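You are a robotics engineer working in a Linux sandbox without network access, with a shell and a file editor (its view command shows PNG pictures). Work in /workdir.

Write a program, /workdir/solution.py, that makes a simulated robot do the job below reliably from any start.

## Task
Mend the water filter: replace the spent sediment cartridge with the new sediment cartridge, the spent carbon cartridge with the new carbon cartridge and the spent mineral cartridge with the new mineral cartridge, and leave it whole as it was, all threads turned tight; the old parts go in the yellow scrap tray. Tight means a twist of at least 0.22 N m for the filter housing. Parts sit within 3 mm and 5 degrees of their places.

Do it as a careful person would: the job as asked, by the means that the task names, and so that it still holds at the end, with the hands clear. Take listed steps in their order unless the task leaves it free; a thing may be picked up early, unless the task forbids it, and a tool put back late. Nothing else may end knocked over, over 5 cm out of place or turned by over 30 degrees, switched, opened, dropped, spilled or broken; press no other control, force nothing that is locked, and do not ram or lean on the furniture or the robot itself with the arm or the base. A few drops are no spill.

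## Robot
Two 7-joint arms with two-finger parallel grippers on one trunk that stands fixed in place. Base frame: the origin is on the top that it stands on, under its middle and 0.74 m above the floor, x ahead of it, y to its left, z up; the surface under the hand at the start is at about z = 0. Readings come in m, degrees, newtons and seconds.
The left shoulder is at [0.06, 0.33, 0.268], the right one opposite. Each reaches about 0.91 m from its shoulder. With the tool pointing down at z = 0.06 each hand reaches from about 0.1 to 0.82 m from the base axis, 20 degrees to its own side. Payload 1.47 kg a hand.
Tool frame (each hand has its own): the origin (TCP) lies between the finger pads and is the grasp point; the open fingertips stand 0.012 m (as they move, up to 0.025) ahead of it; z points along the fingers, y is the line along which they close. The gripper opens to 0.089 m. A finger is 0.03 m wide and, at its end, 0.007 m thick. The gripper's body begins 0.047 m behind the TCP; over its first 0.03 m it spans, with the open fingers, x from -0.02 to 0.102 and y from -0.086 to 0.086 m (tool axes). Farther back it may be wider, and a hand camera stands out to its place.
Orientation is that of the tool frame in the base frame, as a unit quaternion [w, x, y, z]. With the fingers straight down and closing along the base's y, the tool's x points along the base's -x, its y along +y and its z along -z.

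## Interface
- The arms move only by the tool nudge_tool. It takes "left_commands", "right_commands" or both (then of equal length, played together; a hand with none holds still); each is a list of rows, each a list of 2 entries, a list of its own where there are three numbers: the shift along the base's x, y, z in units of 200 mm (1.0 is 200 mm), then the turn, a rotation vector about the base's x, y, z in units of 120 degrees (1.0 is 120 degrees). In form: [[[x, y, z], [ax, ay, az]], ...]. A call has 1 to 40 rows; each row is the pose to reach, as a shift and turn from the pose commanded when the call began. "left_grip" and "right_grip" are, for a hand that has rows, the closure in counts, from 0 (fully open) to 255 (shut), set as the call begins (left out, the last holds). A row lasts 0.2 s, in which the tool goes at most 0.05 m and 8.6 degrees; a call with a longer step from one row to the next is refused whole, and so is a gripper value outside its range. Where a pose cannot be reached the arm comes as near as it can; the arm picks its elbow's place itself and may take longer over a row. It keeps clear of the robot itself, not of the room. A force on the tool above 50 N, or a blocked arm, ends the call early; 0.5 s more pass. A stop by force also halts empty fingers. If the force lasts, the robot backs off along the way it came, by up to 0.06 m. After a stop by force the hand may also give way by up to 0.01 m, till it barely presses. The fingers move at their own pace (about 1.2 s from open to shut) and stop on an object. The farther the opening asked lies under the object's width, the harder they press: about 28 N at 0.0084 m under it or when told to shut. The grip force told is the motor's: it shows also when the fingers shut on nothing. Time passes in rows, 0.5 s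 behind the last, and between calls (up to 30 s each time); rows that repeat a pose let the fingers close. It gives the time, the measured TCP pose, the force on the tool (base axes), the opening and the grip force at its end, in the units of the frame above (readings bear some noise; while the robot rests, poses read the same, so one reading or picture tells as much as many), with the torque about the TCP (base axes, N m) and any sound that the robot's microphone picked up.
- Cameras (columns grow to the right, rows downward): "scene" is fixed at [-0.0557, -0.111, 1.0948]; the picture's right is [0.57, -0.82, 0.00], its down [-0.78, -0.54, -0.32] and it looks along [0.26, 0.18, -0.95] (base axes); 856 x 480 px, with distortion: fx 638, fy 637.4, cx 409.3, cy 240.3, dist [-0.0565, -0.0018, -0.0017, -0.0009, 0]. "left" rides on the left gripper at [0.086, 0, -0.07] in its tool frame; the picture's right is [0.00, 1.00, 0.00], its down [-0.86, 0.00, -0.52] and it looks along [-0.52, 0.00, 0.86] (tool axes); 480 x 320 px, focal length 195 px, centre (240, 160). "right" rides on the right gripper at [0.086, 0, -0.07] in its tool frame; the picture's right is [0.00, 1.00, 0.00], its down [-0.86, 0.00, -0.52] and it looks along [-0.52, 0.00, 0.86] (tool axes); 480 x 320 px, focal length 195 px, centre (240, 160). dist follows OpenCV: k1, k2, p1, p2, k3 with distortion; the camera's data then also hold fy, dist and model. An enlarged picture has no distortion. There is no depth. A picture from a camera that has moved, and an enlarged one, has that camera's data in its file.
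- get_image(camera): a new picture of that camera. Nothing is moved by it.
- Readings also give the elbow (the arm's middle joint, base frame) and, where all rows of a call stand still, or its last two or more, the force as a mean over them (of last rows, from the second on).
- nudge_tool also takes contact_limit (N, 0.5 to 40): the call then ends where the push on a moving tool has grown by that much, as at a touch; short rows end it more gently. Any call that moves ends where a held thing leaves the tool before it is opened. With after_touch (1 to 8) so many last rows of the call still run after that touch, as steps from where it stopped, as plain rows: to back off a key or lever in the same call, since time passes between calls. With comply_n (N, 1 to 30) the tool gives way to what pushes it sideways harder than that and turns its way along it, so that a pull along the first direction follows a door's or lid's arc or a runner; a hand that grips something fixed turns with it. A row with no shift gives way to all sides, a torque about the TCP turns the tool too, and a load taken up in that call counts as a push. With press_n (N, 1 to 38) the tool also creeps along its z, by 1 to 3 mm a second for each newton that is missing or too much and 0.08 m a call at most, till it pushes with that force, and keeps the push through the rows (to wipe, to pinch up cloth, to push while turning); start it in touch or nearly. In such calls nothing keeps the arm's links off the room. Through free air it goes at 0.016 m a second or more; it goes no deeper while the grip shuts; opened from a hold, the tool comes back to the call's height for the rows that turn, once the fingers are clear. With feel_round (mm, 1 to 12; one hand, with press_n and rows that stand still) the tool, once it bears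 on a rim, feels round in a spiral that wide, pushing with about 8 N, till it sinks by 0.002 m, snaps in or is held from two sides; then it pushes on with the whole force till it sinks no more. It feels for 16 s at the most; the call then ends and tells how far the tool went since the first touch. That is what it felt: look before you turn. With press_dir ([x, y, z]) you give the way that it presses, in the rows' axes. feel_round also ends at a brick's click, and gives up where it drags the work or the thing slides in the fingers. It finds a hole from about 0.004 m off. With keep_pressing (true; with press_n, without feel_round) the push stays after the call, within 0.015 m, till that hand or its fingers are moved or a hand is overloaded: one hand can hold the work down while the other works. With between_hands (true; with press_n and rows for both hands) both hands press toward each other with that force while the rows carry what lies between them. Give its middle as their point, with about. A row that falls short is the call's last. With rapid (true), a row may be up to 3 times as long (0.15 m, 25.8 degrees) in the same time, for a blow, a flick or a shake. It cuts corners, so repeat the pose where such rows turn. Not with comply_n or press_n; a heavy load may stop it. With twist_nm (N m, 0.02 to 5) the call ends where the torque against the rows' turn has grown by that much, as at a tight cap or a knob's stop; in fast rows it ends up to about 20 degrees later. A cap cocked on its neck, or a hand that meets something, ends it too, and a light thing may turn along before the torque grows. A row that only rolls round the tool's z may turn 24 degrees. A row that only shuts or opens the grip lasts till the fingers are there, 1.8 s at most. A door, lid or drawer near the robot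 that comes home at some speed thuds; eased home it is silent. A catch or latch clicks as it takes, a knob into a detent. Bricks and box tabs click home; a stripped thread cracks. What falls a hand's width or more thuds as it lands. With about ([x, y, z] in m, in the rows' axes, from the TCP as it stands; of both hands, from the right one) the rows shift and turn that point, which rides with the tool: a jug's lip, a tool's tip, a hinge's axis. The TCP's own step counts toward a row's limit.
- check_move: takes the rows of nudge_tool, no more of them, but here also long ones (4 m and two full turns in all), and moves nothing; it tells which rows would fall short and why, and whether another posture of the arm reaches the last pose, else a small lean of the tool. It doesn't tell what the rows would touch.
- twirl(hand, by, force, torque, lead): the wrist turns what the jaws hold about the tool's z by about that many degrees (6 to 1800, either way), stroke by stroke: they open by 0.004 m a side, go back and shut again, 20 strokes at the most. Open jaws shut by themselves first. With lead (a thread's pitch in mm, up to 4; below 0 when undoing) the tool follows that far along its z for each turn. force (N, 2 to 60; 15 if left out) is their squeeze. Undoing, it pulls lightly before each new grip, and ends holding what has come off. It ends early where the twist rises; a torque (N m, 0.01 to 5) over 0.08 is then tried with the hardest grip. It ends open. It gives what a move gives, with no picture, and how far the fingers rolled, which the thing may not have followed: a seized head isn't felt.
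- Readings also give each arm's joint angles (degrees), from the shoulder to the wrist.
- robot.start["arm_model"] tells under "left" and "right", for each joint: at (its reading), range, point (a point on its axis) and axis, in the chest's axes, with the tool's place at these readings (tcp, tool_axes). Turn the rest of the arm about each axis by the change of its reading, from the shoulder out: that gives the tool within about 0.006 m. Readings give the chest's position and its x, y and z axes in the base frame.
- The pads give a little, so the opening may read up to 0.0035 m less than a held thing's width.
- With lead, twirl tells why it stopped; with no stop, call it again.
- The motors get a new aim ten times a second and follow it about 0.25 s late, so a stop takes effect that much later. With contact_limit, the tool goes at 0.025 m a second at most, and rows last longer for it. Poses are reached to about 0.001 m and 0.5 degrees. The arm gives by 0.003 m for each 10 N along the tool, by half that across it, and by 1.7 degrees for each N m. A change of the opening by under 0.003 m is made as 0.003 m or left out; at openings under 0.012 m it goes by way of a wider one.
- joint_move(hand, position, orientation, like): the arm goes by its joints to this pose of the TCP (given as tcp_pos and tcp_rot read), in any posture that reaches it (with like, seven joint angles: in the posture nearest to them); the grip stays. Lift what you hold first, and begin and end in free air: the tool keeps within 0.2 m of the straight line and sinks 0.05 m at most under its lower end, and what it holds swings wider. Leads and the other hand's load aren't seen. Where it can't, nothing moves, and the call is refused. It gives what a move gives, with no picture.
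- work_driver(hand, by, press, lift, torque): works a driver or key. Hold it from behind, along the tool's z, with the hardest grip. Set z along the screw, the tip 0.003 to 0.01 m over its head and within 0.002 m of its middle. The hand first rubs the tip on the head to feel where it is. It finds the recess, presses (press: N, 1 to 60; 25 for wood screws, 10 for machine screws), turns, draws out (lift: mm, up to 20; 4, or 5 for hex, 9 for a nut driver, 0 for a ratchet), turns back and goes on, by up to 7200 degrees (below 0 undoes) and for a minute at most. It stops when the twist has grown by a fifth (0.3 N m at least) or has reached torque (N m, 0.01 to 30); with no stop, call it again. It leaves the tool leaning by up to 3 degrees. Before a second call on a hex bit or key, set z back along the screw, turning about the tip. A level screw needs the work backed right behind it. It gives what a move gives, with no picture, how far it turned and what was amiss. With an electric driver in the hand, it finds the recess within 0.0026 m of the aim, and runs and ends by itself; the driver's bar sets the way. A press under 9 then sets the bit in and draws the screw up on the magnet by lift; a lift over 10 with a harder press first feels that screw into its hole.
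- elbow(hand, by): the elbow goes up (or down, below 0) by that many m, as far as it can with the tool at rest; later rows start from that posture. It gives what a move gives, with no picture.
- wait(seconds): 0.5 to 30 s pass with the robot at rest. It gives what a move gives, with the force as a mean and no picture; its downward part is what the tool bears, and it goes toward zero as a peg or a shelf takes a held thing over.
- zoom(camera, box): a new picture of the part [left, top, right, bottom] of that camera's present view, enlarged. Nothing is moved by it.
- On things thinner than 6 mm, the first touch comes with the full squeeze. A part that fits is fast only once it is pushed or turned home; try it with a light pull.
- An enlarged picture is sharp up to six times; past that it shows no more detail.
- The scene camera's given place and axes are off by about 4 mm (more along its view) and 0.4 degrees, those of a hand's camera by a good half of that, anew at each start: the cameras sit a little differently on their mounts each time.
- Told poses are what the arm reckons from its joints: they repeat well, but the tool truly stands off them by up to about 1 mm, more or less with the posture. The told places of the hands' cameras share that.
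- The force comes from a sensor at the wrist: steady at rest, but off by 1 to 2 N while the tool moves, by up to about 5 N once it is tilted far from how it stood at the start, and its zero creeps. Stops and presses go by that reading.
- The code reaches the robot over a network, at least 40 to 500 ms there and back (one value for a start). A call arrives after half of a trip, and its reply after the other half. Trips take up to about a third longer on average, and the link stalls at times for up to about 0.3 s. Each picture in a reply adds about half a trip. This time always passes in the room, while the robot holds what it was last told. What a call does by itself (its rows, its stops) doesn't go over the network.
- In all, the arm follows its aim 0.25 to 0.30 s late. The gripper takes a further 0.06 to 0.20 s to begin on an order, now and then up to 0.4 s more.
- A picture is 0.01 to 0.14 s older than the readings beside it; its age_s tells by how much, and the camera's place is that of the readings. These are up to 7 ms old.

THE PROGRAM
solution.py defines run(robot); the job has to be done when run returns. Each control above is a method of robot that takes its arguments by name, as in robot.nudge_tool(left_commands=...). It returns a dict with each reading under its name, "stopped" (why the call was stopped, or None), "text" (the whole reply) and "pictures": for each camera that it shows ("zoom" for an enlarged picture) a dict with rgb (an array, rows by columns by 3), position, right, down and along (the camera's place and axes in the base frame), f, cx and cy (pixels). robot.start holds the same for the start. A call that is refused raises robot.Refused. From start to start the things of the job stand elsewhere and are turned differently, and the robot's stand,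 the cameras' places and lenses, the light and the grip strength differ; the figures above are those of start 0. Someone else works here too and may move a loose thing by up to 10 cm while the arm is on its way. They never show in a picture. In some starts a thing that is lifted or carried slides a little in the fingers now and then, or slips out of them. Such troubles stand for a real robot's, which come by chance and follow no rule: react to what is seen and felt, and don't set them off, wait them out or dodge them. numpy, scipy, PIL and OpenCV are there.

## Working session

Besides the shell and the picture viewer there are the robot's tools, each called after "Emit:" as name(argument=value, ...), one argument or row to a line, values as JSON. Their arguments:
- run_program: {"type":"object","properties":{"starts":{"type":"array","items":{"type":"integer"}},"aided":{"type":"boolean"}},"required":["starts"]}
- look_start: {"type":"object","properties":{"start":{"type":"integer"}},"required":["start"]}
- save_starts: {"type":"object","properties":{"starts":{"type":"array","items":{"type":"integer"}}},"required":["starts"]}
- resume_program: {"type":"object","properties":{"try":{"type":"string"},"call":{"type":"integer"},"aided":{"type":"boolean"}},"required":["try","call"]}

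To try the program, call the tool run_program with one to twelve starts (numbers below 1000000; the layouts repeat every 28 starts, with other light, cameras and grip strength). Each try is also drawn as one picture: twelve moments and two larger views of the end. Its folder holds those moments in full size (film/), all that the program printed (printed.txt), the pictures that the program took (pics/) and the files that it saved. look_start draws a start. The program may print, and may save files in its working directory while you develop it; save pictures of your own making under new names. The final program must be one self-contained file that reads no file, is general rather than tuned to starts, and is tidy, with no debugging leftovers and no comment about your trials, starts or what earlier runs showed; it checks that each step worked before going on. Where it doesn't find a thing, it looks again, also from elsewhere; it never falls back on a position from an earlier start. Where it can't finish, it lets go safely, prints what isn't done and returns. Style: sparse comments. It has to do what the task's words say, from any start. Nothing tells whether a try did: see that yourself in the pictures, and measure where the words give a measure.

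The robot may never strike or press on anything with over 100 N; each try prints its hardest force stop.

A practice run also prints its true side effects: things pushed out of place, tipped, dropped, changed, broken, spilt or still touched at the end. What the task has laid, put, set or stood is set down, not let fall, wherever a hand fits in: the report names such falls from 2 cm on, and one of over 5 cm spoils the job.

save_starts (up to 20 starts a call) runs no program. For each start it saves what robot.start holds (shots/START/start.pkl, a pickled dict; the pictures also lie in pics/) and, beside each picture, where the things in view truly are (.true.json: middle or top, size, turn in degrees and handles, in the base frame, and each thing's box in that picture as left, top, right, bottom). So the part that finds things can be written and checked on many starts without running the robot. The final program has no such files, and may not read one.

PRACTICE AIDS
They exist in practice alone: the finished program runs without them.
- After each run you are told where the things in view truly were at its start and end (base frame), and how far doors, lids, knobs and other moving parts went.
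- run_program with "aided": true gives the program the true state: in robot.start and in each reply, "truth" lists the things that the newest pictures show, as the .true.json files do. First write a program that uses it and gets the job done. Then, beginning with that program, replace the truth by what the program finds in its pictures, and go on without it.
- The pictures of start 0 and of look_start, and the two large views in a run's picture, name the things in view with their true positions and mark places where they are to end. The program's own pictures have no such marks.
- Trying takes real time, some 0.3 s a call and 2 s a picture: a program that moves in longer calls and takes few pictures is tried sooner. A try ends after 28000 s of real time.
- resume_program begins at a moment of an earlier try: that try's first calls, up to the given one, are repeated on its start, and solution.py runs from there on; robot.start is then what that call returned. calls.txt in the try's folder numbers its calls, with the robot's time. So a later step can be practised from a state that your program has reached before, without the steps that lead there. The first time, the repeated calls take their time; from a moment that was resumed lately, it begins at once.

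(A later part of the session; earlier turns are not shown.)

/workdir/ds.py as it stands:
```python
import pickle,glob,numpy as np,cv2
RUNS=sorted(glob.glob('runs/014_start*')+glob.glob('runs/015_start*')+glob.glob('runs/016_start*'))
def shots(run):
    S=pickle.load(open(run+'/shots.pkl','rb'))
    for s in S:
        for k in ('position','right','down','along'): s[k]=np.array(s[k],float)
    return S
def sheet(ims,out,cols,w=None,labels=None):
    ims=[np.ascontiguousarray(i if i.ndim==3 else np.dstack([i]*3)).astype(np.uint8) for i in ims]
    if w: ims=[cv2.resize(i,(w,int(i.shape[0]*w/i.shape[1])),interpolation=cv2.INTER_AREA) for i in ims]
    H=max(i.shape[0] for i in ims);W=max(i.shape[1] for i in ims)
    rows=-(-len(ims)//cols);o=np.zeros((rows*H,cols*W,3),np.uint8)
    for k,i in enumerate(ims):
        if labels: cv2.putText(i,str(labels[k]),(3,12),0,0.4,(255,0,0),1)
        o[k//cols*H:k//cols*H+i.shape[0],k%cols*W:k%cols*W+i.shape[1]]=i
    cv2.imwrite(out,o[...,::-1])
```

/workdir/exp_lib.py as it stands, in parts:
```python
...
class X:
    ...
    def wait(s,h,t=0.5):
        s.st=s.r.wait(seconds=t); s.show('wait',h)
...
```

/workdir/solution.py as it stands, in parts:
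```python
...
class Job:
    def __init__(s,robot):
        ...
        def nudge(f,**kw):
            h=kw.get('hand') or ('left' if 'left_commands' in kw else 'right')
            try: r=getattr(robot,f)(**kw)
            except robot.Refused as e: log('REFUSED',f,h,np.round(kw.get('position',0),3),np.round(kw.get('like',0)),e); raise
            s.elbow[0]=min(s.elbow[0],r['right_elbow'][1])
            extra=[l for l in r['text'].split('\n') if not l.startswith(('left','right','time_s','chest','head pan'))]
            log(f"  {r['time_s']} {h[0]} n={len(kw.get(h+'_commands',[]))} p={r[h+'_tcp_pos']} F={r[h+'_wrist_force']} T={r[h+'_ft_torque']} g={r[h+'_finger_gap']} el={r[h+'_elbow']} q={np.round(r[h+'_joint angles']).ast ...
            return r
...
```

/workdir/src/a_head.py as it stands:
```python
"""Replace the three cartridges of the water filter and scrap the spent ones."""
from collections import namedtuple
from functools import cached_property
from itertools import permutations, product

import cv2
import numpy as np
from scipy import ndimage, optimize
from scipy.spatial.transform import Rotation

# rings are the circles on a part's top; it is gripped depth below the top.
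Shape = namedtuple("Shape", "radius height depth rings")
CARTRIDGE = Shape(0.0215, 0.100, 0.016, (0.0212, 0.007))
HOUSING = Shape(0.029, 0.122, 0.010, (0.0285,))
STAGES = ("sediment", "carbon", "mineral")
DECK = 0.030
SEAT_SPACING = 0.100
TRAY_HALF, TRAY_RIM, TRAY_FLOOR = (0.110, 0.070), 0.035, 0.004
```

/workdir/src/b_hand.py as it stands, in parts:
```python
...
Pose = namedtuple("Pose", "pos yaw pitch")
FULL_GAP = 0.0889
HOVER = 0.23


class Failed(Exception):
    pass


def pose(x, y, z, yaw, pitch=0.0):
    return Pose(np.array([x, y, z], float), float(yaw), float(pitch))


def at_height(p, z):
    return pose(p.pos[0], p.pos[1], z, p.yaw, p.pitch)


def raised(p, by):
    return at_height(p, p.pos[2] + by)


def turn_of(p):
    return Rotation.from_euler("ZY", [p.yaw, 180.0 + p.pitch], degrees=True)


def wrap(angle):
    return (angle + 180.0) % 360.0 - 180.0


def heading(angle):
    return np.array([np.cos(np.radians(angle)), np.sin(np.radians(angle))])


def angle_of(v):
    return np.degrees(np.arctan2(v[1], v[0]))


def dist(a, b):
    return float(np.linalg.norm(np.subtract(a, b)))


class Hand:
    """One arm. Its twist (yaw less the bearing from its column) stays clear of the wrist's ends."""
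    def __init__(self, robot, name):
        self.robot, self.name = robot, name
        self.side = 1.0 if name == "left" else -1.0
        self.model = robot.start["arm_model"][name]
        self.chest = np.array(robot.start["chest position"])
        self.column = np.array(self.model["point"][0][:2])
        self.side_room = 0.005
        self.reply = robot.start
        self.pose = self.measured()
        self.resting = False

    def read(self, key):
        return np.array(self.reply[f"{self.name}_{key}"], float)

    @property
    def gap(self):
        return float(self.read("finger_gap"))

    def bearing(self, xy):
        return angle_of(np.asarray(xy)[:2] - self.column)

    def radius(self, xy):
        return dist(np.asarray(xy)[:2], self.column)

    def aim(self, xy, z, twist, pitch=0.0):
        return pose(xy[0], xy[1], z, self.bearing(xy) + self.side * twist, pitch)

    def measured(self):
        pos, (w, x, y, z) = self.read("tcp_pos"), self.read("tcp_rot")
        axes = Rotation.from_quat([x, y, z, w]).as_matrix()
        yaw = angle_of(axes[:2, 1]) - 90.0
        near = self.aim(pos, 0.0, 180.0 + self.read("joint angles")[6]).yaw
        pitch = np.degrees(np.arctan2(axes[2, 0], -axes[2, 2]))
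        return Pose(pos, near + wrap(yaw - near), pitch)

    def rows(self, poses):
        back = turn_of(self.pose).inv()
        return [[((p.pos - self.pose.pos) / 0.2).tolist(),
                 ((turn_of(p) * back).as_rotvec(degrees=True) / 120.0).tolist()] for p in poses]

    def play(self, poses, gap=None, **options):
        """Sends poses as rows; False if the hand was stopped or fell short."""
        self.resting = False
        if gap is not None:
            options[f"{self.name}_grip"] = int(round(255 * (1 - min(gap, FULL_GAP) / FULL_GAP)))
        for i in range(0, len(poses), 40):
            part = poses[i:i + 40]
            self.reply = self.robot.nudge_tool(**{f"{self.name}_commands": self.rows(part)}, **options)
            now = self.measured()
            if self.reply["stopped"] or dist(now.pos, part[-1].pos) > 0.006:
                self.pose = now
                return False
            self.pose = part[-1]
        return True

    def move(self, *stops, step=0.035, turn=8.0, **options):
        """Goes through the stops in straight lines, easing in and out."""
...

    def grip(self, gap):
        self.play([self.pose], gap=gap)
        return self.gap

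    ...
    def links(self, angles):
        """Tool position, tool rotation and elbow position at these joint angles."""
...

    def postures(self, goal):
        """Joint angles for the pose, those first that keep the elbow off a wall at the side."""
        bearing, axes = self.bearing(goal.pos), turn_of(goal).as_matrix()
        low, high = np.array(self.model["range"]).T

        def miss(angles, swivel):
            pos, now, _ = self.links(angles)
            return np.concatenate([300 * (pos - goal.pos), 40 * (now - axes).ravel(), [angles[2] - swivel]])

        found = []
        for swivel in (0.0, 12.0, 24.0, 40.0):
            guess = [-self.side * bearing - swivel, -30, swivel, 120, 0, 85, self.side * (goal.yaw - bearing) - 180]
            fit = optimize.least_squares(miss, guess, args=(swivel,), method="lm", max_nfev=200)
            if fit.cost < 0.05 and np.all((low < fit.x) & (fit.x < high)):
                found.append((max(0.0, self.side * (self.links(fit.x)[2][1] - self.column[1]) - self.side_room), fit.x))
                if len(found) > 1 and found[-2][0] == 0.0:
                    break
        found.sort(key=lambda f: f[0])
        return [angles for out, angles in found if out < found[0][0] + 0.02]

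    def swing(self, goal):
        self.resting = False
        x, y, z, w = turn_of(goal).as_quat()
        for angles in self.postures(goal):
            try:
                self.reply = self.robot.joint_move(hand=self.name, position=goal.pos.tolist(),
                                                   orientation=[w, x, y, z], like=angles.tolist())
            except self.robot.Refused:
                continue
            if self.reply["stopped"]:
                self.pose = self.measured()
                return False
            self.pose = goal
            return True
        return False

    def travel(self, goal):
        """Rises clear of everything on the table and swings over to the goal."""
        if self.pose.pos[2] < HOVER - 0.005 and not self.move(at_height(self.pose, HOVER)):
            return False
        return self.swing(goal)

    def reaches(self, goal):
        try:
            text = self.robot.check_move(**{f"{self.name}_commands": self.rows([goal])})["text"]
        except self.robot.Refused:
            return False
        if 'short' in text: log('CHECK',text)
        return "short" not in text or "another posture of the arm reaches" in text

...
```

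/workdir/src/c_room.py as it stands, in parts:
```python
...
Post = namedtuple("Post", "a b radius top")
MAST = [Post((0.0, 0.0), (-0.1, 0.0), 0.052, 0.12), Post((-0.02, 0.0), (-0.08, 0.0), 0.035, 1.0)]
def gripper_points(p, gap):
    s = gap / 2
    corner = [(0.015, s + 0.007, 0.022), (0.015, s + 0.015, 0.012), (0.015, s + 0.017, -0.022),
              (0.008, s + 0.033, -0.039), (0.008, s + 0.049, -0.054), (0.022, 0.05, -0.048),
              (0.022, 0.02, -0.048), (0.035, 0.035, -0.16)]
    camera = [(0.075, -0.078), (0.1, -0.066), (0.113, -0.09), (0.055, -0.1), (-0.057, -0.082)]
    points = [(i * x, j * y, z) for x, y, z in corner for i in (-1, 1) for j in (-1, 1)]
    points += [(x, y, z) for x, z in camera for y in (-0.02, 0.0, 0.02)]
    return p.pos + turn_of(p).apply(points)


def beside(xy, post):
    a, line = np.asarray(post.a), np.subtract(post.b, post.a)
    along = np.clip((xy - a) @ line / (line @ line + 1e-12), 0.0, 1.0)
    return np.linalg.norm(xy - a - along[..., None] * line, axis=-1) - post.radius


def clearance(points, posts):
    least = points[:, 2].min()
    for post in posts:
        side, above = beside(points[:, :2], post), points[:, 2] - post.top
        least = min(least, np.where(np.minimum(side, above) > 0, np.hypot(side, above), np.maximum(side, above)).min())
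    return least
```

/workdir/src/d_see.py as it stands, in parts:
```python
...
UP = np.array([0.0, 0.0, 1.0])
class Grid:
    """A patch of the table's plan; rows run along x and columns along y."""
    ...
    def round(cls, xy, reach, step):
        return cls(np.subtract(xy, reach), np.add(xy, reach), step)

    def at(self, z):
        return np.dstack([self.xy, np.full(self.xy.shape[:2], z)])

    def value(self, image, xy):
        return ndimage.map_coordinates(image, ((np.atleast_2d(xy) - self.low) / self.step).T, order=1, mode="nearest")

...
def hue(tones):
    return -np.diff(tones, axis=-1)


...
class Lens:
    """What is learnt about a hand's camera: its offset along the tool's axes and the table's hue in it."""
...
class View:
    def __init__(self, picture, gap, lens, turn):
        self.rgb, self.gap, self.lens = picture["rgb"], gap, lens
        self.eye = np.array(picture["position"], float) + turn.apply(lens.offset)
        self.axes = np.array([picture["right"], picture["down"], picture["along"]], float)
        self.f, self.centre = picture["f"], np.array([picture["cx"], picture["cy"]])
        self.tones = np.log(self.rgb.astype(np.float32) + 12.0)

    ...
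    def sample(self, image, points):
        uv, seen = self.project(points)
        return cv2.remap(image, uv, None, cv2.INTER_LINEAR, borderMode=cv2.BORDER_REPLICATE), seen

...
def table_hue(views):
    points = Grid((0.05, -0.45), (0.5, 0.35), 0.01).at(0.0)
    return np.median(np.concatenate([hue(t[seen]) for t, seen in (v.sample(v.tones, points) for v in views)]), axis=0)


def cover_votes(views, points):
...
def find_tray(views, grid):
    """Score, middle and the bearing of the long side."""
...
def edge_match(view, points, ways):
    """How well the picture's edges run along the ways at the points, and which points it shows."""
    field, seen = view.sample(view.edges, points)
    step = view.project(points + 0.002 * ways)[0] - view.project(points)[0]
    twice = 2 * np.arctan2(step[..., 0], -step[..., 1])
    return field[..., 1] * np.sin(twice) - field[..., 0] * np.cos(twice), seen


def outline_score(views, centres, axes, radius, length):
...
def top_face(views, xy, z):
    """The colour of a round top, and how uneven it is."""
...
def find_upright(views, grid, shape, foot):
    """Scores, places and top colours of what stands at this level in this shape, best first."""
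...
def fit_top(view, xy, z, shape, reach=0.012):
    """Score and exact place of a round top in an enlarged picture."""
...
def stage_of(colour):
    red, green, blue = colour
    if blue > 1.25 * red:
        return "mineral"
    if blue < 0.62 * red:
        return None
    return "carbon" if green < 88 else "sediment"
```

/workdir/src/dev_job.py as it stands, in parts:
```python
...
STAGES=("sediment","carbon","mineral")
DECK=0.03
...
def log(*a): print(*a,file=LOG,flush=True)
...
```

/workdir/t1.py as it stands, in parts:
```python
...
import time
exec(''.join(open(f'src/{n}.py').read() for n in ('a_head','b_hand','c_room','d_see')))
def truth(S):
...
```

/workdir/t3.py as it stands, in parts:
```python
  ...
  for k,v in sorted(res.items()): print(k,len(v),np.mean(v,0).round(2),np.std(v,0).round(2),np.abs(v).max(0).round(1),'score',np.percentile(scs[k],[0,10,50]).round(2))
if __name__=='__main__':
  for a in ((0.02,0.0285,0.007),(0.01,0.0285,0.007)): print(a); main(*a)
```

```bash
cd /workdir; python3 - <<'E'
s=open('src/b_hand.py').read()
s=s.replace('''FULL_GAP = 0.0889
HOVER = 0.23


class Failed(Exception):
    pass

''','''FULL_GAP = 0.0889
HOVER = 0.23
UPPER_ARM, FOREARM, WRIST_ASIDE, WRIST_BEHIND = 0.2977, 0.351, 0.076, 0.247

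''')
s=s.replace('''        self.side_room = 0.005
''','''        self.side_room = 0.3 if name == "left" else 0.005
        self.lens = Lens()
''')
s=s.replace('''    def rows(self, poses):''','''    def look(self, box=None):
        reply = self.robot.zoom(camera=self.name, box=box) if box else self.robot.get_image(camera=self.name)
        return View(reply["pictures"]["zoom" if box else self.name], self.gap, self.lens, turn_of(self.pose))

    def rows(self, poses):''')
s=s.replace('''    def grip(self, gap):''','''    def feel_down(self, goal, limit):
        """Sinks until it touches; returns how far above the goal it ends."""
        if not self.move(goal, contact_limit=limit) and self.pose.pos[2] > goal.pos[2] + 0.008 and not self.slipped:
            self.move(goal, contact_limit=limit)
        return self.pose.pos[2] - goal.pos[2]

    def grip(self, gap):''')
s=s.replace('''    def bearing(self, xy):''','''    @property
    def slipped(self):
        return "left the tool" in (self.reply.get("stopped") or "")

    def bearing(self, xy):''')
a=s.index('    def postures(self, goal):'); b=s.index('    def swing(self, goal):')
s=s[:a]+'''    def strain(self, p):
        """How awkward a pose is: infinite out of reach, or where the elbow could meet a wall at the side."""
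        wrist = p.pos - turn_of(p).apply([0.0, 0.0, WRIST_BEHIND])
        radius, rise = self.radius(wrist), wrist[2] - self.chest[2]
        span = np.hypot(radius - WRIST_ASIDE, rise)
        folded = max(0.0, 0.175 - span)
        if radius < 0.152 or span > 0.643 or (folded and self.side_room < 0.3):
            return np.inf
        bend = np.arccos(np.clip((UPPER_ARM ** 2 + span ** 2 - FOREARM ** 2) / (2 * UPPER_ARM * span), -1.0, 1.0))
        elbow = UPPER_ARM * np.cos(np.arctan2(rise, radius - WRIST_ASIDE) + bend)
        if self.side * elbow * heading(self.bearing(wrist))[1] > self.side_room:
            return np.inf
        return 0.02 * max(0.0, radius - 0.45) + 0.2 * max(0.0, 0.18 - radius) + 0.1 * folded

    def postures(self, goal):
        """Joint angles for the pose, those first whose way there keeps the elbow off a wall at the side."""
        axes, start = turn_of(goal).as_matrix(), self.read("joint angles")
        bearing = self.bearing(goal.pos - WRIST_BEHIND * axes[:, 2])
        roll = self.side * (goal.yaw - bearing) - 180.0
        low, high = np.array(self.model["range"]).T

        def miss(angles, swivel):
            pos, now, _ = self.links(angles)
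            return np.concatenate([300 * (pos - goal.pos), 40 * (now - axes).ravel(), [angles[2] - swivel]])

        found = []
        for swivel in (0.0, 12.0, 24.0, 40.0):
            guess = [-self.side * bearing - swivel, -30.0, swivel, 120.0, 0.0, 85.0, roll]
            fit = optimize.least_squares(miss, guess, args=(swivel,), method="lm", max_nfev=300)
            if fit.cost < 0.05 and np.all((low < fit.x) & (fit.x < high)):
                out = max(self.side * (self.links(q)[2][1] - self.column[1]) for q in np.linspace(start, fit.x, 5)[2:])
                found.append((max(0.0, out - self.side_room), fit.x))
        found.sort(key=lambda f: f[0])
        return [angles for out, angles in found if out < found[0][0] + 0.02]

'''+s[b:]
s=s.replace("        if 'short' in text: log('CHECK',text)\n","")
open('src/b_hand.py','w').write(s)

s=open('src/c_room.py').read()
s=s.replace('''              (0.022, 0.02, -0.048), (0.035, 0.035, -0.16)]''','''              (0.022, 0.02, -0.048), (0.035, 0.035, -0.16), (0.05, 0.05, -0.22), (0.06, 0.06, -0.28)]''')
open('src/c_room.py','w').write(s)
E
cat >> src/d_see.py <<'E'


def top_height(view, p, shape):
    """Height over the tool of the top of what the fingers hold, by its far rim and its hole."""
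    out = np.array([[*heading(a), 0.0] for a in np.arange(0.0, 360.0, 7.5)])
    heights = np.arange(-0.022, 0.03, 0.0005)
    tops = (p.pos + heights[:, None] * UP)[:, None]
    arcs = (out[out[:, :2] @ heading(p.yaw) > 0.3], out)
    score = np.mean([edge_match(view, tops + r * arc, np.cross(UP, arc))[0].mean(axis=1)
                     for r, arc in zip(shape.rings, arcs)], axis=0)
    near = np.maximum(score - 0.9 * score.max(), 1e-12)
    return near @ heights / near.sum()


def collar_blueness(views, xy):
    hues = []
    for view in views:
        facing = angle_of(view.eye[:2] - xy)
        points = np.array([[[*(xy + 0.033 * heading(facing + a)), DECK + 0.01] for a in range(-60, 61, 15)]])
        tones, seen = view.sample(view.tones, points)
        if 0.06 < dist(view.eye[:2], xy) < 0.45:
            hues += list(tones[seen, 2] - tones[seen, 0])
    return np.mean(hues) if hues else 0.0


def find_seats(views, grid):
    """The three capped housings in their row, the one in the blue collar last."""
    caps = [f for f in find_upright(views, grid, HOUSING, DECK)[:7] if f[0] > 0.4]
    for row in permutations(xy for _, xy, _ in caps), 3):
        pass
E
python3 - <<'E'
s=open('/workdir/src/d_see.py').read()
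a=s.index('    caps = [f for f in find_upright(views, grid, HOUSING')
s=s[:a]+'''    caps = [xy for score, xy, _ in find_upright(views, grid, HOUSING, DECK)[:7] if score > 0.4]
    for first, middle, last in permutations(caps, 3):
        if abs(dist(first, last) - 2 * SEAT_SPACING) < 0.012 and dist((first + last) / 2, middle) < 0.008:
            return [first, middle, last][::1 if collar_blueness(views, last) > collar_blueness(views, first) else -1]
    return None
'''
open('/workdir/src/d_see.py','w').write(s)
E
cat > src/e_job.py <<'E'

# ---------------------------------------------------------------- the job

# A hold is the tool's pitch and its height over the foot of the standing part.
Hold = namedtuple("Hold", "pitch rise")
Goal = namedtuple("Goal", "kind xy foot cost")
TABLE_AREA = ((-0.06, -0.8), (0.68, 0.62))
STATIONS = ((0.30, 0.33, 90, 270), (0.32, 0.06, 60, 210))
SPARE_STATIONS = ((0.48, 0.18, 100, 230), (0.22, 0.14, 130, 200))
TOP_BOX, HELD_BOX = [150, 90, 330, 230], [150, 165, 330, 305]
LOOK_DROP = 0.078
CARRY_FOOT = 0.2
THREAD_RISE, THREAD_TURN, THREAD_Z, TIGHT = 0.006, 670.0, 0.145, 0.35


class Failed(Exception):
    pass


class Lost(Exception):
    """The part is not where it should be, or no longer in the fingers."""


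class Part:
    def __init__(self, name, shape, xy, foot, colour=None):
        self.name, self.shape, self.xy, self.foot, self.colour = name, shape, np.array(xy), foot, colour
        self.axis = None
        self.threaded = self.tight = self.missing = False

    @property
    def top(self):
        return self.foot + (self.shape.height if self.axis is None else 2 * self.shape.radius)

    @property
    def wide(self):
        return 2 * self.shape.radius + 0.022

    def post(self):
        half = 0.0 if self.axis is None else self.axis[:2] * (self.shape.height / 2 - 0.01)
        return Post(self.xy - half, self.xy + half, self.shape.radius, self.top)

    def stands_on(self, seat):
        return self.axis is None and dist(self.xy, seat) < 0.007


class Job:
    def __init__(self, robot):
        self.robot = robot
        self.left, self.right = self.hands = Hand(robot, "left"), Hand(robot, "right")
        self.hand = self.held = None
        self.parts, self.barred, self.blocked, self.calibrated = [], [], [], []
        self.done = []

    # ------------------------------------------------------------ the room

    def use(self, hand):
        for other in self.hands:
            if other is not hand:
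                other.rest()
        self.hand = hand

    def look_round(self, hand, stations):
        self.use(hand)
        views = []
        for x, y, first, second in stations:
            if hand.travel(pose(x, y * hand.side, 0.37, first * hand.side)):
                views.append(hand.look())
                hand.roll(second * hand.side, None)
                views.append(hand.look())
        if views and hand.lens.table is None:
            hand.lens.table = table_hue(views)
        return views

    def survey(self):
        for hand in reversed(self.hands):
            hand.move(at_height(hand.pose, 0.4))
        fine, self.map = Grid(*TABLE_AREA, 0.002), Grid(*TABLE_AREA, 0.005)
        views = []
        for stations in (STATIONS, SPARE_STATIONS):
            for hand in self.hands:
                views += self.look_round(hand, stations)
            self.seats = find_seats(views, fine)
            tray_score, *self.tray = find_tray(views, self.map)
            new = {stage_of(colour): Part(f"new {stage_of(colour)} cartridge", CARTRIDGE, xy, 0.0, colour)
                   for score, xy, colour in reversed(find_upright(views, fine, CARTRIDGE, 0.0)) if score > 0.55}
            unseen = [f"the new {stage} cartridge" for stage in STAGES if stage not in new]
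            unseen += ["the filter"] * (self.seats is None) + ["the tray"] * int(tray_score < 0.5)
            if not unseen:
                break
        else:
            raise Failed("cannot see " + ", ".join(unseen))
        self.new = [new[stage] for stage in STAGES]
        self.spent = [Part(f"spent {stage} cartridge", CARTRIDGE, xy, DECK) for stage, xy in zip(STAGES, self.seats)]
        self.housings = [Part(f"{stage} housing", HOUSING, xy, DECK) for stage, xy in zip(STAGES, self.seats)]
        for housing in self.housings:
            housing.threaded = True
        self.parts = self.housings + self.spent + self.new
        self.map_room(views)

    def map_room(self, views):
        first, _, last = self.seats
        row = (last - first) / dist(last, first)
        back, tap = np.array([-row[1], row[0]]), last + 0.075 * row
        self.deck = Post(first - 0.015 * row, last + 0.055 * row, 0.062, DECK)
        self.fixed = MAST + [Post(hand.column, hand.column, 0.065, 0.4) for hand in self.hands]
        self.fixed += [self.deck, Post(tap + 0.03 * back, tap - 0.045 * back, 0.006, 0.177)]
        self.fixed += [Post(seat, seat, 0.036, DECK + 0.015) for seat in self.seats]
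        # A wall may stand half a metre beyond the filter, and the forearm needs 0.16 m beside the elbow.
        self.right.side_room = max(0.02, self.right.column[1] - min(first[1], last[1]) + 0.51 - 0.16)
        known = [post for post in self.posts() if post not in MAST] + self.tray_posts()
        explained = np.min([beside(self.map.xy, post) for post in known], axis=0) < 0.03
        clutter = ndimage.binary_opening((cover_votes(views, self.map.at(0.0))[0] < 0.3) & ~explained, iterations=2)
        inside, outside = (ndimage.distance_transform_edt(mask) * self.map.step for mask in (clutter, ~clutter))
        self.clutter_gap = outside - inside

    def posts(self, *but):
        return self.fixed + [part.post() for part in self.parts if part not in but]

    def in_tray_axes(self, xy):
        middle, angle = self.tray
        return np.array([heading(angle), heading(angle + 90.0)]) @ (xy - middle)

    def tray_margin(self, xy):
        return np.min(TRAY_HALF - np.abs(self.in_tray_axes(xy)))

    def tray_posts(self):
        middle, angle = self.tray
        corners = [middle + i * TRAY_HALF[0] * heading(angle) + j * TRAY_HALF[1] * heading(angle + 90.0)
                   for i, j in ((1, 1), (1, -1), (-1, -1), (-1, 1))]
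        return [Post(a, b, 0.004, TRAY_RIM) for a, b in zip(corners, corners[1:] + corners[:1])]

    def level(self, xy):
        if self.tray_margin(xy) > 0.0:
            return TRAY_FLOOR
        return DECK if beside(xy, self.deck) < -0.005 else 0.0

    def scrapped(self, part):
        return self.tray_margin(part.xy) > 0.015 and part.foot < 0.05

    def unblocked(self, goals):
        return [goal for goal in goals if all(dist(goal.xy, xy) > 0.025 for xy in self.blocked)]

    def table_goals(self, part, near):
        xy = self.map.xy[::4, ::4].reshape(-1, 2)
        xy = xy[(xy[:, 0] > 0.05) & (xy[:, 0] < 0.58) & (np.linalg.norm(xy - near, axis=1) < 0.45)]
        room = [beside(xy, post) for post in self.posts(part) + self.tray_posts()]
        room = np.min(room + [self.map.value(self.clutter_gap, xy)], axis=0) - part.shape.radius
        cramp = np.max([0.3 - np.linalg.norm(xy - hand.column, axis=1) for hand in self.hands], axis=0)
        cost = 0.05 * np.linalg.norm(xy - near, axis=1) + 0.3 * np.maximum(0.075 - room, 0.0) + 0.05 * np.maximum(cramp, 0.0)
        goals = []
        for i in np.argsort(cost):
            if room[i] > 0.025 and self.tray_margin(xy[i]) < 0.0 and all(dist(xy[i], g.xy) > 0.05 for g in goals):
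                goals.append(Goal("table", xy[i], 0.0, cost[i]))
        return self.unblocked(goals)[:10]

    def tray_goals(self, part):
        middle, angle = self.tray
        spots = [middle + a * heading(angle) + b * heading(angle + 90.0)
                 for a, b in product((-0.066, 0.0, 0.066), (-0.029, 0.029))]
        others = [other.post() for other in self.parts if other is not part]
        return self.unblocked([Goal("tray", xy, TRAY_FLOOR, 0.0) for xy in spots
                               if min(beside(xy, post) for post in others) > part.shape.radius + 0.009])

    # ------------------------------------------------------------ planning

    def rate(self, hand, part, p, hold):
        """How good a pose is for taking or leaving the part; minus infinity if it will not do."""
        other = min(o.radius(p.pos) for o in self.hands if o is not hand)
        strain = max(hand.strain(p), hand.strain(at_height(p, CARRY_FOOT + hold.rise)))
        barred = any(h is hand and q.pitch == p.pitch and dist(q.pos[:2], p.pos[:2]) < 0.02 and abs(q.yaw - p.yaw) < 20
                     for h, q in self.barred)
        if barred or other < 0.17 or strain == np.inf:
            return -np.inf
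        points = gripper_points(p, part.wide)
        covered = [o for o in self.parts if part.shape is HOUSING and o.stands_on(p.pos[:2])]
        room = clearance(points, self.posts(part, *covered) + self.tray_posts())
        if room < 0.002:
            return -np.inf
        depth = 0.01 - self.map.value(self.clutter_gap, points[:, :2])
        risk = np.max(np.where(depth > 0.0, np.minimum(0.06 + 4.0 * depth, 0.28) - points[:, 2], 0.0), initial=0.0)
        twist = hand.side * (p.yaw - hand.bearing(p.pos))
        return min(room, 0.02) - strain - 0.15 * risk - 3e-5 * abs(twist - 180.0) - 0.15 * max(0.0, 0.34 - other)

    def best_place(self, hand, part, hold, goals):
        """Score, pose and goal of the best way to stand the part on one of the goals."""
        poses = [(hand.aim(goal.xy, goal.foot + hold.rise, twist, hold.pitch), goal)
                 for goal in goals for twist in range(75, 301, 15)]
        return max(((self.rate(hand, part, p, hold) - goal.cost, p, goal) for p, goal in poses),
                   key=lambda option: option[0], default=(-np.inf, None, None))

    def grasps(self, hand, part):
        """Score, pose and hold of the ways to take the part."""
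        if part.axis is not None:
            yield from self.lying_grasps(hand, part)
            return
        for pitch in (0.0,) if part.threaded else (0.0, -12.0, -22.0, 15.0):
            hold = Hold(pitch, part.shape.height - part.shape.depth)
            score, p, _ = self.best_place(hand, part, hold, [Goal("table", part.xy, part.foot, 0.0)])
            yield score - 0.0008 * abs(pitch), p, hold

    def lying_grasps(self, hand, part):
        """Grasps from which a quarter turn about the fingers' axis stands the part up."""
        shape = part.shape
        tops = (part.axis,) if shape is HOUSING else (part.axis, -part.axis)
        for top, pitch, inset in product(tops, (45.0, 58.0, -28.0, -15.0), (0.015, 0.03)):
            centre = np.append(part.xy, part.foot + shape.radius) + (shape.height / 2 - inset) * top
            yaw = angle_of(top) + (0.0 if pitch > 0 else 180.0)
            middle = hand.aim(centre, 0.0, 180.0).yaw
            p = pose(*centre[:2], centre[2] + max(0.0, 0.0305 - shape.radius), middle + wrap(yaw - middle), pitch)
            slope = np.degrees(np.arcsin(top[2]))
            hold = Hold(pitch - np.sign(pitch) * (90.0 - slope), shape.height - inset)
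            yield self.rate(hand, part, p, hold) - 0.0003 * abs(hold.pitch), p, hold

    def reachable(self, hand, p, hold):
        high = at_height(p, CARRY_FOOT + hold.rise)
        if hand.postures(high) and hand.reaches(p) and hand.reaches(high):
            return True
        self.barred.append((hand, p))
        return False

    def plan(self, part, goals):
        """The hand, grasp and hold that bring the part to one of the goals, or None."""
        for _ in range(25):
            plans = []
            for hand in self.hands:
                for score, grasp, hold in sorted(self.grasps(hand, part), key=lambda option: -option[0])[:4]:
                    if score > -np.inf:
                        more, place, _ = self.best_place(hand, part, hold, goals)
                        plans.append((score + more + 0.001 * hand.side, hand, grasp, hold, place))
            score, hand, grasp, hold, place = max(plans, key=lambda plan: plan[0], default=(-np.inf,) * 5)
            if score == -np.inf:
                return None
            self.use(hand)
            if self.reachable(hand, grasp, hold) and self.reachable(hand, place, hold):
                return hand, grasp, hold
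        return None

    # ------------------------------------------------------------ handling

    def calibrate(self, hand):
        """Two looks at a cap from opposite sides show how the camera sits on its mount."""
        if hand in self.calibrated:
            return
        for cap in sorted((h for h in self.housings if h.threaded), key=lambda h: hand.radius(h.xy)):
            start = hand.aim(cap.xy, cap.top + LOOK_DROP, 90.0)
            if not hand.travel(start):
                continue
            first = fit_top(hand.look(TOP_BOX), cap.xy, cap.top, HOUSING, 0.016)
            hand.roll(start.yaw + 180.0 * hand.side, None)
            second = fit_top(hand.look(TOP_BOX), cap.xy, cap.top, HOUSING, 0.016)
            if min(first[0], second[0]) > 0.4:
                hand.lens.offset = turn_of(start).inv().apply([*(second[1] - first[1]) / 2, 0.0])
                self.calibrated.append(hand)
                return
        raise Failed("cannot see the housings from near")

    def spot(self, hand, part):
        """Measures where the standing part under the hand is."""
        view = hand.look(TOP_BOX)
        score, xy = fit_top(view, part.xy, part.top, part.shape)
        if score < (0.42 if part.shape is HOUSING else 0.6):
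            raise Lost(part)
        part.xy, part.colour = xy, top_face([view], xy, part.top)[0]

    def reach_round(self, hand, part, grasp):
        """Brings the open fingers round the part; False if the arm does not get over it."""
        self.calibrate(hand)
        if not hand.travel(at_height(grasp, max(HOVER, part.top + LOOK_DROP))):
            self.barred.append((hand, grasp))
            return False
        hand.move(at_height(grasp, part.top + LOOK_DROP if part.axis is None else 0.2), gap=part.wide)
        if part.axis is None:
            self.spot(hand, part)
            grasp = pose(*part.xy, grasp.pos[2], grasp.yaw, grasp.pitch)
            hand.move(at_height(grasp, part.top + 0.04))
        if hand.feel_down(grasp, 5.0) > 0.005:
            raise Lost(part)
        return True

    def check_hold(self, hand, part):
        if hand.slipped or not -0.008 < hand.gap - 2 * part.shape.radius < 0.004:
            self.held = None
            raise Lost(part)

    def carry(self, part, goals, near):
        """Takes the part to one of the goals, or else to a free place on the table near them."""
        plan = part.axis is None and self.plan(part, goals())
        if not plan:
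            goals, plan = list, self.plan(part, self.table_goals(part, near))
        if not plan:
            raise Failed(f"no way to take the {part.name}")
        hand, grasp, hold = plan
        if not self.reach_round(hand, part, at_height(grasp, THREAD_Z) if part.threaded else grasp):
            return
        if part.threaded:
            self.unscrew(hand, part)
        hand.grip(0.0)
        self.check_hold(hand, part)
        self.held = part
        first_top = top_height(hand.look(HELD_BOX), hand.pose, part.shape) if part.axis is None else None
        for _ in range(8):
            hand.move(at_height(hand.pose, max(CARRY_FOOT + hold.rise, hand.pose.pos[2])), step=0.025)
            self.check_hold(hand, part)
            score, place, goal = self.best_place(hand, part, hold, goals())
            if score == -np.inf:
                score, place, goal = self.best_place(hand, part, hold, self.table_goals(part, near))
            if score == -np.inf:
                break
            arrived = hand.swing(at_height(place, CARRY_FOOT + hold.rise))
            self.check_hold(hand, part)
            if not arrived:
                self.barred.append((hand, place))
            elif self.looks_free(hand, goal):
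                if self.set_down(hand, part, place, goal, first_top):
                    return self.release(hand, part, goal)
                if goal.kind == "seat":
                    goals = list
        raise Failed(f"no place for the {part.name}")

    def looks_free(self, hand, goal):
        if goal.kind == "seat" or abs(hand.pose.pitch) > 25.0:
            return True
        view = hand.look()
        if goal.kind == "tray":
            self.follow_tray([view])
            return self.tray_margin(goal.xy) > CARTRIDGE.radius + 0.011
        if cover_votes([view], Grid.round(goal.xy, 0.035, 0.005).at(0.0))[0].mean() > 0.6:
            return True
        self.blocked.append(goal.xy)
        return False

    def follow_tray(self, views):
        score, middle, angle = find_tray(views, Grid.round(self.tray[0], 0.28, 0.005))
        if score < 0.3:
            return
        angle = self.tray[1] + wrap(2 * (angle - self.tray[1])) / 2
        if dist(middle, self.tray[0]) > 0.02 or abs(angle - self.tray[1]) > 10.0:
            for part in filter(self.scrapped, self.spent):
                a, b = self.in_tray_axes(part.xy)
                part.xy = middle + a * heading(angle) + b * heading(angle + 90.0)
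        self.tray = middle, angle

    def set_down(self, hand, part, place, goal, first_top):
        """Lowers the part until it bears; an early touch counts only if it has slid that far in the fingers."""
        hand.move(raised(place, CARRY_FOOT - 0.03 - goal.foot))
        self.check_hold(hand, part)
        early = hand.feel_down(raised(place, -0.008), 4.0) - 0.008
        self.check_hold(hand, part)
        if early < 0.004 or (goal.kind == "table" and early < 0.03):
            return True
        if first_top is not None and abs(first_top - top_height(hand.look(HELD_BOX), hand.pose, part.shape) - early) < 0.004:
            return True
        if goal.kind != "seat":
            self.blocked.append(goal.xy)
        return False

    def release(self, hand, part, goal):
        was_lying = part.axis is not None
        part.xy, part.foot, part.axis = goal.xy, goal.foot, None
        hand.grip(part.wide)
        self.held = None
        hand.move(at_height(hand.pose, part.top + LOOK_DROP))
        if was_lying:
            raise Lost(part)
        self.spot(hand, part)

    # ------------------------------------------------------------ threads

    @staticmethod
    def stroke(hand):
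        return sorted(hand.aim(hand.pose.pos, 0.0, twist).yaw for twist in (55.0, 305.0))

    def unscrew(self, hand, housing):
        low, high = self.stroke(hand)
        housing.tight = False
        for count in range(1, 8):
            hand.roll(low, 0.068)
            hand.roll(high, 0.0)
            self.check_hold(hand, housing)
            if count * (high - low) > THREAD_TURN:
                rest, load = hand.pose, hand.read("wrist_force")[2]
                hand.play([raised(rest, 0.005)] * 2)
                self.check_hold(hand, housing)
                if hand.measured().pos[2] > rest.pos[2] + 0.0035 and hand.read("wrist_force")[2] > load - 3.5:
                    housing.threaded, housing.foot = False, DECK + THREAD_RISE
                    return
                hand.play([rest])
        raise Failed(f"the {housing.name} does not come off")

    def screw(self, housing, seat):
        hand = min(self.hands, key=lambda h: h.strain(h.aim(seat, THREAD_Z, 180.0)) + 0.02 * h.radius(seat) - 0.003 * (h is self.hand))
        self.use(hand)
        grasp = hand.aim(seat, THREAD_Z + THREAD_RISE / 2, 180.0 + 125.0 * hand.side)
        if not self.reach_round(hand, housing, grasp):
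            return
        low, high = self.stroke(hand)
        zero, turned, twist = hand.read("ft_torque")[2], 0.0, 0.0
        housing.threaded = True
        for _ in range(60):
            if hand.pose.yaw < low + 25.0:
                hand.roll(high, 0.068)
            start = hand.pose.yaw
            if turned < 30.0:
                hand.roll(start - 45.0, 0.0, step=8.0, twist_nm=0.3)
            elif turned < THREAD_TURN - 10.0 and twist < 0.15:
                hand.roll(max(low, start - THREAD_TURN + turned), 0.0, twist_nm=0.3)
            else:
                hand.roll(start - np.clip((TIGHT + 0.07 - twist) / 0.025, 1.5, 15.0), 0.0, step=4.0)
            self.check_hold(hand, housing)
            turned, twist = turned + start - hand.pose.yaw, hand.read("ft_torque")[2] - zero
            if twist > TIGHT or turned > 2 * THREAD_TURN:
                break
        housing.foot = DECK
        hand.grip(housing.wide)
        hand.move(at_height(hand.pose, housing.top + LOOK_DROP))
        self.spot(hand, housing)
        housing.tight = twist > TIGHT and dist(housing.xy, seat) < 0.004 and turned > 0.5 * THREAD_TURN

    # ------------------------------------------------------------ the steps

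    def step(self, i):
        """Does the next thing that this stage needs; False once it needs nothing."""
        housing, spent, new = self.housings[i], self.spent[i], self.new[i]
        seat, closed = self.seats[i], housing.stands_on(self.seats[i])
        filled = new.stands_on(seat) and not spent.stands_on(seat)
        if closed and not filled:
            first = housing.threaded
            try:
                self.carry(housing, list, seat)
            finally:
                if first and not housing.threaded:
                    pass
        elif not (self.scrapped(spent) or spent.missing):
            self.carry(spent, lambda: self.tray_goals(spent), self.tray[0])
        elif not filled:
            self.carry(new, lambda: [Goal("seat", seat, DECK, 0.0)], seat)
        elif not closed or (housing.threaded and not housing.tight):
            self.carry(housing, lambda: [Goal("seat", seat, DECK + THREAD_RISE, 0.0)], seat)
        elif not housing.tight:
            self.screw(housing, seat)
        else:
            return False
        return True
E
```

```text
(no output)
```

```bash
cd /workdir; python3 - <<'E'
s=open('src/e_job.py').read()
s=s.replace("self.threaded = self.tight = self.missing = False","self.threaded = self.tight = self.seated = self.missing = False")
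s=s.replace('''            self.held = None
            raise Lost(part)

    def carry''','''            part.xy, self.held = hand.pose.pos[:2], None
            raise Lost(part)

    def carry''')
s=s.replace('''        self.spot(hand, part)

    # ------------------------------------------------------------ threads''','''        self.spot(hand, part)
        part.seated = goal.kind == "seat" and part.stands_on(goal.xy)

    # ------------------------------------------------------------ threads''')
s=s.replace('''        low, high = self.stroke(hand)
        housing.tight = False
''','''        i = self.housings.index(housing)
        if self.spent[i].stands_on(self.seats[i]):
            self.seats[i] = self.spent[i].xy = housing.xy
        low, high = self.stroke(hand)
''')
a=s.index("    # ------------------------------------------------------------ the steps")
s=s[:a]+'''    # ------------------------------------------------------------ finding things again

    def views_over(self, xy):
        hand = min(self.hands, key=lambda h: h.radius(xy) + 0.5 * (0.3 - min(h.side_room, 0.3)) - 0.05 * (h is self.hand))
        self.use(hand)
        over = hand.column + np.clip(hand.radius(xy), 0.3, 0.55) * heading(hand.bearing(xy))
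        views = []
        if hand.travel(hand.aim(over, 0.33, 80.0)):
            for twist in (80.0, 180.0, 280.0):
                hand.roll(hand.aim(over, 0.0, twist).yaw, FULL_GAP)
                views.append(hand.look())
        return views

    def covered(self, part):
        return part.shape is CARTRIDGE and any(h.stands_on(part.xy) and not h.missing for h in self.housings)

    def candidates(self, views, grid, part):
        """Score, place, level and axis of whatever in the views could be this part."""
        shape, found = part.shape, []
        seat_level = DECK + THREAD_RISE * (shape is HOUSING)
        for level in (0.0, seat_level):
            for score, xy, colour in find_upright(views, grid, shape, level):
                if (self.level(xy) == DECK) == (level > 0.0):
                    found.append((score, xy, max(level, self.level(xy)), None, colour))
        coarse = Grid(grid.low, grid.xy[-1, -1], 0.004)
        places = coarse.xy.reshape(-1, 2)
        places = places[self.map.value(self.clutter_gap, places) > 0.0]
        for score, centre, axis, colour in find_lying(views, places, shape):
            found.append((score, centre[:2], centre[2] - shape.radius, axis, colour))
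        others = [o for o in self.parts if o is not part and not o.missing and (o.shape is shape or not self.covered(o))]
        rated = []
        for score, xy, foot, axis, colour in found:
            taken = any(beside(xy, o.post()) < 0.0 and (o.shape is shape or axis is not None or foot < DECK) for o in others)
            if not taken and self.map.value(self.clutter_gap, xy)[0] > -0.01:
                rated.append((score - unlike(colour, part.colour) * (shape is CARTRIDGE), xy, foot, axis))
        return sorted(rated, key=lambda c: -c[0])

    def search(self, part, views):
        """Looks for the part round its last place, and then over the whole table."""
        for attempt in range(3):
            grid = Grid.round(part.xy, 0.26, 0.002)
            if attempt == 1:
                views = self.views_over(part.xy + 0.12 * heading(self.hand.bearing(part.xy) + 90.0))
            elif attempt == 2:
                grid = Grid(*TABLE_AREA, 0.002)
                views = [view for hand in self.hands for view in self.look_round(hand, STATIONS)]
            found = self.candidates(views, grid, part) if views else []
            if found and found[0][0] > 0.5:
                _, part.xy, part.foot, part.axis = found[0]
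                part.missing = False
                return
        if part not in self.spent:
            raise Failed(f"cannot find the {part.name}")
        part.xy = np.full(2, np.inf)

    def recover(self, lost):
        """Clears the hand, finds the part again and checks that those near it still stand."""
        hand = self.hand
        hand.play([hand.pose], gap=lost.wide)
        hand.move(at_height(hand.pose, max(HOVER, hand.pose.pos[2])), step=0.02)
        self.robot.wait(seconds=2.0)
        if lost.threaded:
            return
        lost.missing, lost.seated = True, False
        views = self.views_over(lost.xy)
        if views:
            self.follow_tray(views)
        self.search(lost, views)
        self.blocked = []
        for part in self.parts:
            if part.seated and part in self.new and not self.covered(part):
                found = find_upright(views, Grid.round(part.xy, 0.05, 0.002), CARTRIDGE, DECK)
                part.seated = any(score > 0.4 and dist(xy, part.xy) < 0.007 for score, xy, _ in found)

    # ------------------------------------------------------------ the steps

    def step(self, i):
        """Does the next thing that this stage needs; False once it needs nothing."""
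        housing, spent, new, seat = self.housings[i], self.spent[i], self.new[i], self.seats[i]
        closed = housing.stands_on(seat)
        if closed and not new.seated:
            self.carry(housing, list, seat)
        elif not (spent.missing or self.scrapped(spent)):
            self.carry(spent, lambda: self.tray_goals(spent), self.tray[0])
        elif not new.seated:
            self.carry(new, lambda: [Goal("seat", seat, DECK, 0.0)], seat)
        elif not closed or (housing.threaded and not housing.tight):
            self.carry(housing, lambda: [Goal("seat", seat, DECK + THREAD_RISE, 0.0)], seat)
        elif not housing.tight:
            self.screw(housing, seat)
        else:
            return False
        return True

    def mend(self, i):
        for _ in range(24):
            try:
                if not self.step(i):
                    return
            except Lost as lost:
                self.recover(*lost.args)
        raise Failed(f"the {STAGES[i]} stage keeps going wrong")

    def let_go(self):
        if self.held is not None:
            self.hand.feel_down(at_height(self.hand.pose, 0.03), 4.0)
            self.hand.grip(self.held.wide)
        for hand in self.hands:
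            hand.rest()

    def undone(self):
        if not self.parts:
            return ["no cartridge is replaced"]
        return ([f"the {part.name} is not in the tray" for part in self.spent if part.missing or not self.scrapped(part)]
                + [f"the {part.name} is not in its place" for part in self.new if not part.seated]
                + [f"the {part.name} is not tightened on a new cartridge" for part in self.housings if not part.tight])


def run(robot):
    job = Job(robot)
    try:
        job.survey()
        for i in range(len(STAGES)):
            job.mend(i)
    except (Failed, robot.Refused) as reason:
        print("Stopped:", reason)
    job.let_go()
    print("Not done: " + "; ".join(job.undone()) if job.undone() else "The filter is mended.")
'''
s=s.replace("        self.done = []\n","")
open('src/e_job.py','w').write(s)

s=open('src/d_see.py').read()
s+='''

def lying_axes(yaws, slopes=0.0):
    yaws, slopes = np.broadcast_arrays(np.radians(yaws), np.radians(slopes))
    return np.column_stack([np.cos(yaws) * np.cos(slopes), np.sin(yaws) * np.cos(slopes), np.sin(slopes)])


def find_lying(views, places, shape):
    """Scores, middles, axes and colours of what lies about in this shape."""
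    centres = np.column_stack([places, np.full(len(places), shape.radius)])
    if shape is CARTRIDGE:
        centres = centres[np.concatenate([cover_votes(views, c[None])[0][0] for c in np.array_split(centres, 10)]) < 0.4]
    yaws = np.arange(0.0, 180.0, 9.0)
    scores = np.array([np.concatenate([outline_score(views, c, np.repeat(lying_axes([yaw]), len(c), 0), shape.radius, shape.height)
                                       for c in np.array_split(centres, len(centres) // 20000 + 1)]) for yaw in yaws])
    best, found, taken = scores.max(axis=0), [], []
    for i in np.argsort(-best)[:400]:
        if len(taken) < 8 and all(dist(centres[i], c) > 0.02 for c in taken):
            taken.append(centres[i])
            state, spread = np.array([*centres[i], yaws[scores[:, i].argmax()], 0.0]), np.array([0.003, 0.003, 0.004, 3.0, 4.0])
            for k in range(12):
                trials = state + spread * 0.87 ** k * np.random.default_rng(k).normal(size=(200, 5)) * (np.arange(200) > 0)[:, None]
                fit = outline_score(views, trials[:, :3], lying_axes(trials[:, 3], trials[:, 4]), shape.radius, shape.height)
                state = trials[fit.argmax()]
            axis = lying_axes([state[3]], state[4])[0]
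            body = (state[:3] + np.linspace(-0.04, 0.04, 17)[:, None] * axis)[None]
            colour = np.exp(np.median([v.sample(v.tones, body)[0] for v in views], axis=(0, 1, 2)))
            found.append((1.5 * fit.max(), state[:3], axis, colour))
    return found


def unlike(colour, known):
    if known is None:
        return 0.0
    ratio = np.log(colour / known)
    return max(0.0, np.linalg.norm(hue(ratio)) - 0.15) + 0.5 * max(0.0, abs(ratio.mean()) - 0.5)
'''
open('src/d_see.py','w').write(s)
E
cat > src/z_dev.py <<'E'


# ================= DEV
import pickle, traceback, time
LOG=open('log.txt','w')
def log(*a): print(*a,file=LOG,flush=True)
class Spy:
    def __init__(s,robot):
        s.r=robot; s.shots=[]; s.job=None; s.elbow=0; s.count=0; s.tag=''; s.t=0; s.drops=[]
    def __getattr__(s,k):
        if k in('nudge_tool','joint_move'): return lambda **kw: s.move(k,kw)
        if k in('get_image','zoom'): return lambda **kw: s.shot(k,kw)
        return getattr(s.r,k)
    def shot(s,k,kw):
        r=getattr(s.r,k)(**kw); p=dict(list(r['pictures'].values())[0]); h=getattr(s.job,kw['camera'])
        tag='/'.join(f.name for f in traceback.extract_stack()[-7:-3] if f.name not in('run','mend','_run','look','wrapped'))
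        p.update(hand=h.name,tag=tag,pose=tuple(h.pose),gap=h.gap,truth=r.get('truth',[]),offset=h.lens.offset.copy(),table=h.lens.table,time=s.t); s.shots.append(p)
        log('  shot',len(s.shots)-1,tag); return r
    def move(s,f,kw):
        h=kw.get('hand') or ('left' if 'left_commands' in kw else 'right')
        try: r=getattr(s.r,f)(**kw)
        except s.r.Refused as e: log('REFUSED',f,h,np.round(kw.get('position',0),3),np.round(kw.get('like',0)),e); raise
        s.elbow=min(s.elbow,r['right_elbow'][1]); s.t=r['time_s']
        extra=[l for l in r['text'].split('\n') if not l.startswith(('left','right','time_s','chest','head pan','hand'))]
        log(f"  {r['time_s']} {h[0]} n={len(kw.get(h+'_commands',[]))} p={r[h+'_tcp_pos']} F={r[h+'_wrist_force']} Tz={r[h+'_ft_torque'][2]} g={r[h+'_finger_gap']} el={r[h+'_elbow'][1]} q={np.round(r[h+'_joint angles']).astype(int)}",{k:v for k,v in kw.items() if 'comm' not in k and f=='nudge_tool'} or '',r['stopped'] or '',' | '.join(extra)[:200])
        if r['stopped'] and ('left the tool' in r['stopped'] or 'blocked' in r['stopped']): print('EVENT',r['time_s'],h,r['stopped'][:70])
        return hook(s,f,h,kw,r)
def hook(s,f,h,kw,r): return r
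def show(v):
    if isinstance(v,Part): return f'<{v.name} {np.round(v.xy,4)} {v.foot:.3f} {None if v.axis is None else v.axis.round(2)}>'
    if isinstance(v,Hand): return v.name
    if isinstance(v,(tuple,list)): return '('+','.join(show(x) for x in v[:4])+')'
    if isinstance(v,np.ndarray): return str(v.round(4))
    if isinstance(v,(float,np.floating)): return f'{v:.4f}'
    return type(v).__name__ if isinstance(v,(View,Grid,Job)) or callable(v) else str(v)
def trace(owner,name):
    f=owner[name] if isinstance(owner,dict) else getattr(owner,name)
    def wrapped(*a,**k):
        t=time.process_time()
        try: out=f(*a,**k)
        except Exception as e: log(name.upper(),show(a[1:]),'raised',repr(e)[:60]); raise
        log(name.upper(),show(a[1:]),'->',show(out),f'{time.process_time()-t:.1f}s'); return out
    owner.__setitem__(name,wrapped) if isinstance(owner,dict) else setattr(owner,name,wrapped)
for n in 'plan spot looks_free set_down release unscrew screw candidates search recover calibrate'.split(): trace(Job,n)
for n in 'fit_top top_height find_tray find_seats'.split(): trace(globals(),n)
trace(Hand,'feel_down')
_run=run; _init=Job.__init__
def run(robot):
    spy=Spy(robot)
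    def init(self,r): spy.job=self; _init(self,r)
    Job.__init__=init
    try: _run(spy)
    except Exception: print(traceback.format_exc()[-900:])
    finally:
        print('elbow',spy.elbow,'time',spy.t); pickle.dump(spy.shots,open('shots.pkl','wb'))
E
cat > build.sh <<'E'
#!/bin/bash
# usage: build.sh [extra files appended]
cd /workdir; cat src/a_head.py src/b_hand.py src/c_room.py src/d_see.py src/e_job.py "$@" > solution.py; python3 -c "import ast;ast.parse(open('solution.py').read())"; wc -l solution.py
E
chmod +x build.sh; ./build.sh src/z_dev.py
cat > t8.py <<'E'
import pickle,sys,numpy as np,time
from ds import *
exec(''.join(open(f'src/{n}.py').read() for n in ('a_head','b_hand','c_room','d_see','e_job')))
class Fake:
    class Refused(Exception): pass
def job_for(run):
    n=int(run.split('start')[1])%28; r=Fake(); r.start=pickle.load(open(f'shots/{n}/start.pkl','rb'))
    j=Job(r); S=[s for s in shots(run) if s['tag']=='survey' or 'survey/look_round' in s['tag']]
    def lr(hand,st):
        V=[View(s,s['gap'],hand.lens,turn_of(Pose(*s['pose']))) for s in S if s['hand']==hand.name]; hand.lens.table=table_hue(V); return V
    j.look_round=lr
    for h in j.hands: h.move=lambda *a,**k:True; h.rest=lambda:None; h.reaches=lambda p:True
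    j.survey(); return j
if __name__=='__main__':
  for run in RUNS:
    j=job_for(run); o=run[5:]; t0=time.time()
    def do(part,goals,near):
        global o
        p=j.plan(part,goals) if goals else None
        if not p: goals=j.table_goals(part,near); p=j.plan(part,goals); o+='~'
        if not p: o+='NONE '; return
        h,g,hold=p; sc,pl,goal=j.best_place(h,part,hold,goals); part.xy,part.foot,part.threaded=goal.xy,goal.foot,False
        o+=f"{h.name[0]}{hold.pitch:.0f}"+(str(goal.xy.round(2)).replace(' ',',') if goal.kind=='table' else '')+' '
    for i in range(3):
        H,S,N,seat=j.housings[i],j.spent[i],j.new[i],j.seats[i]; o+=' | '
        do(H,[],seat); do(S,j.tray_goals(S),j.tray[0]); do(N,[Goal('seat',seat,DECK,0)],seat); do(H,[Goal('seat',seat,0.036,0)],seat)
    print(o.replace('0.','.'),f'{time.time()-t0:.0f}s')
E
python3 t8.py
```

```text
1151 solution.pyTraceback (most recent call last):
  File "/workdir/t8.py", line 16, in <module>
    j=job_for(run); o=run[5:]; t0=time.time()
  File "/workdir/t8.py", line 13, in job_for
    j.survey(); return j
    ~~~~~~~~^^
  File "<string>", line 645, in survey
  File "<string>", line 657, in map_room
ValueError: The truth value of an array with more than one element is ambiguous. Use a.any() or a.all()
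```

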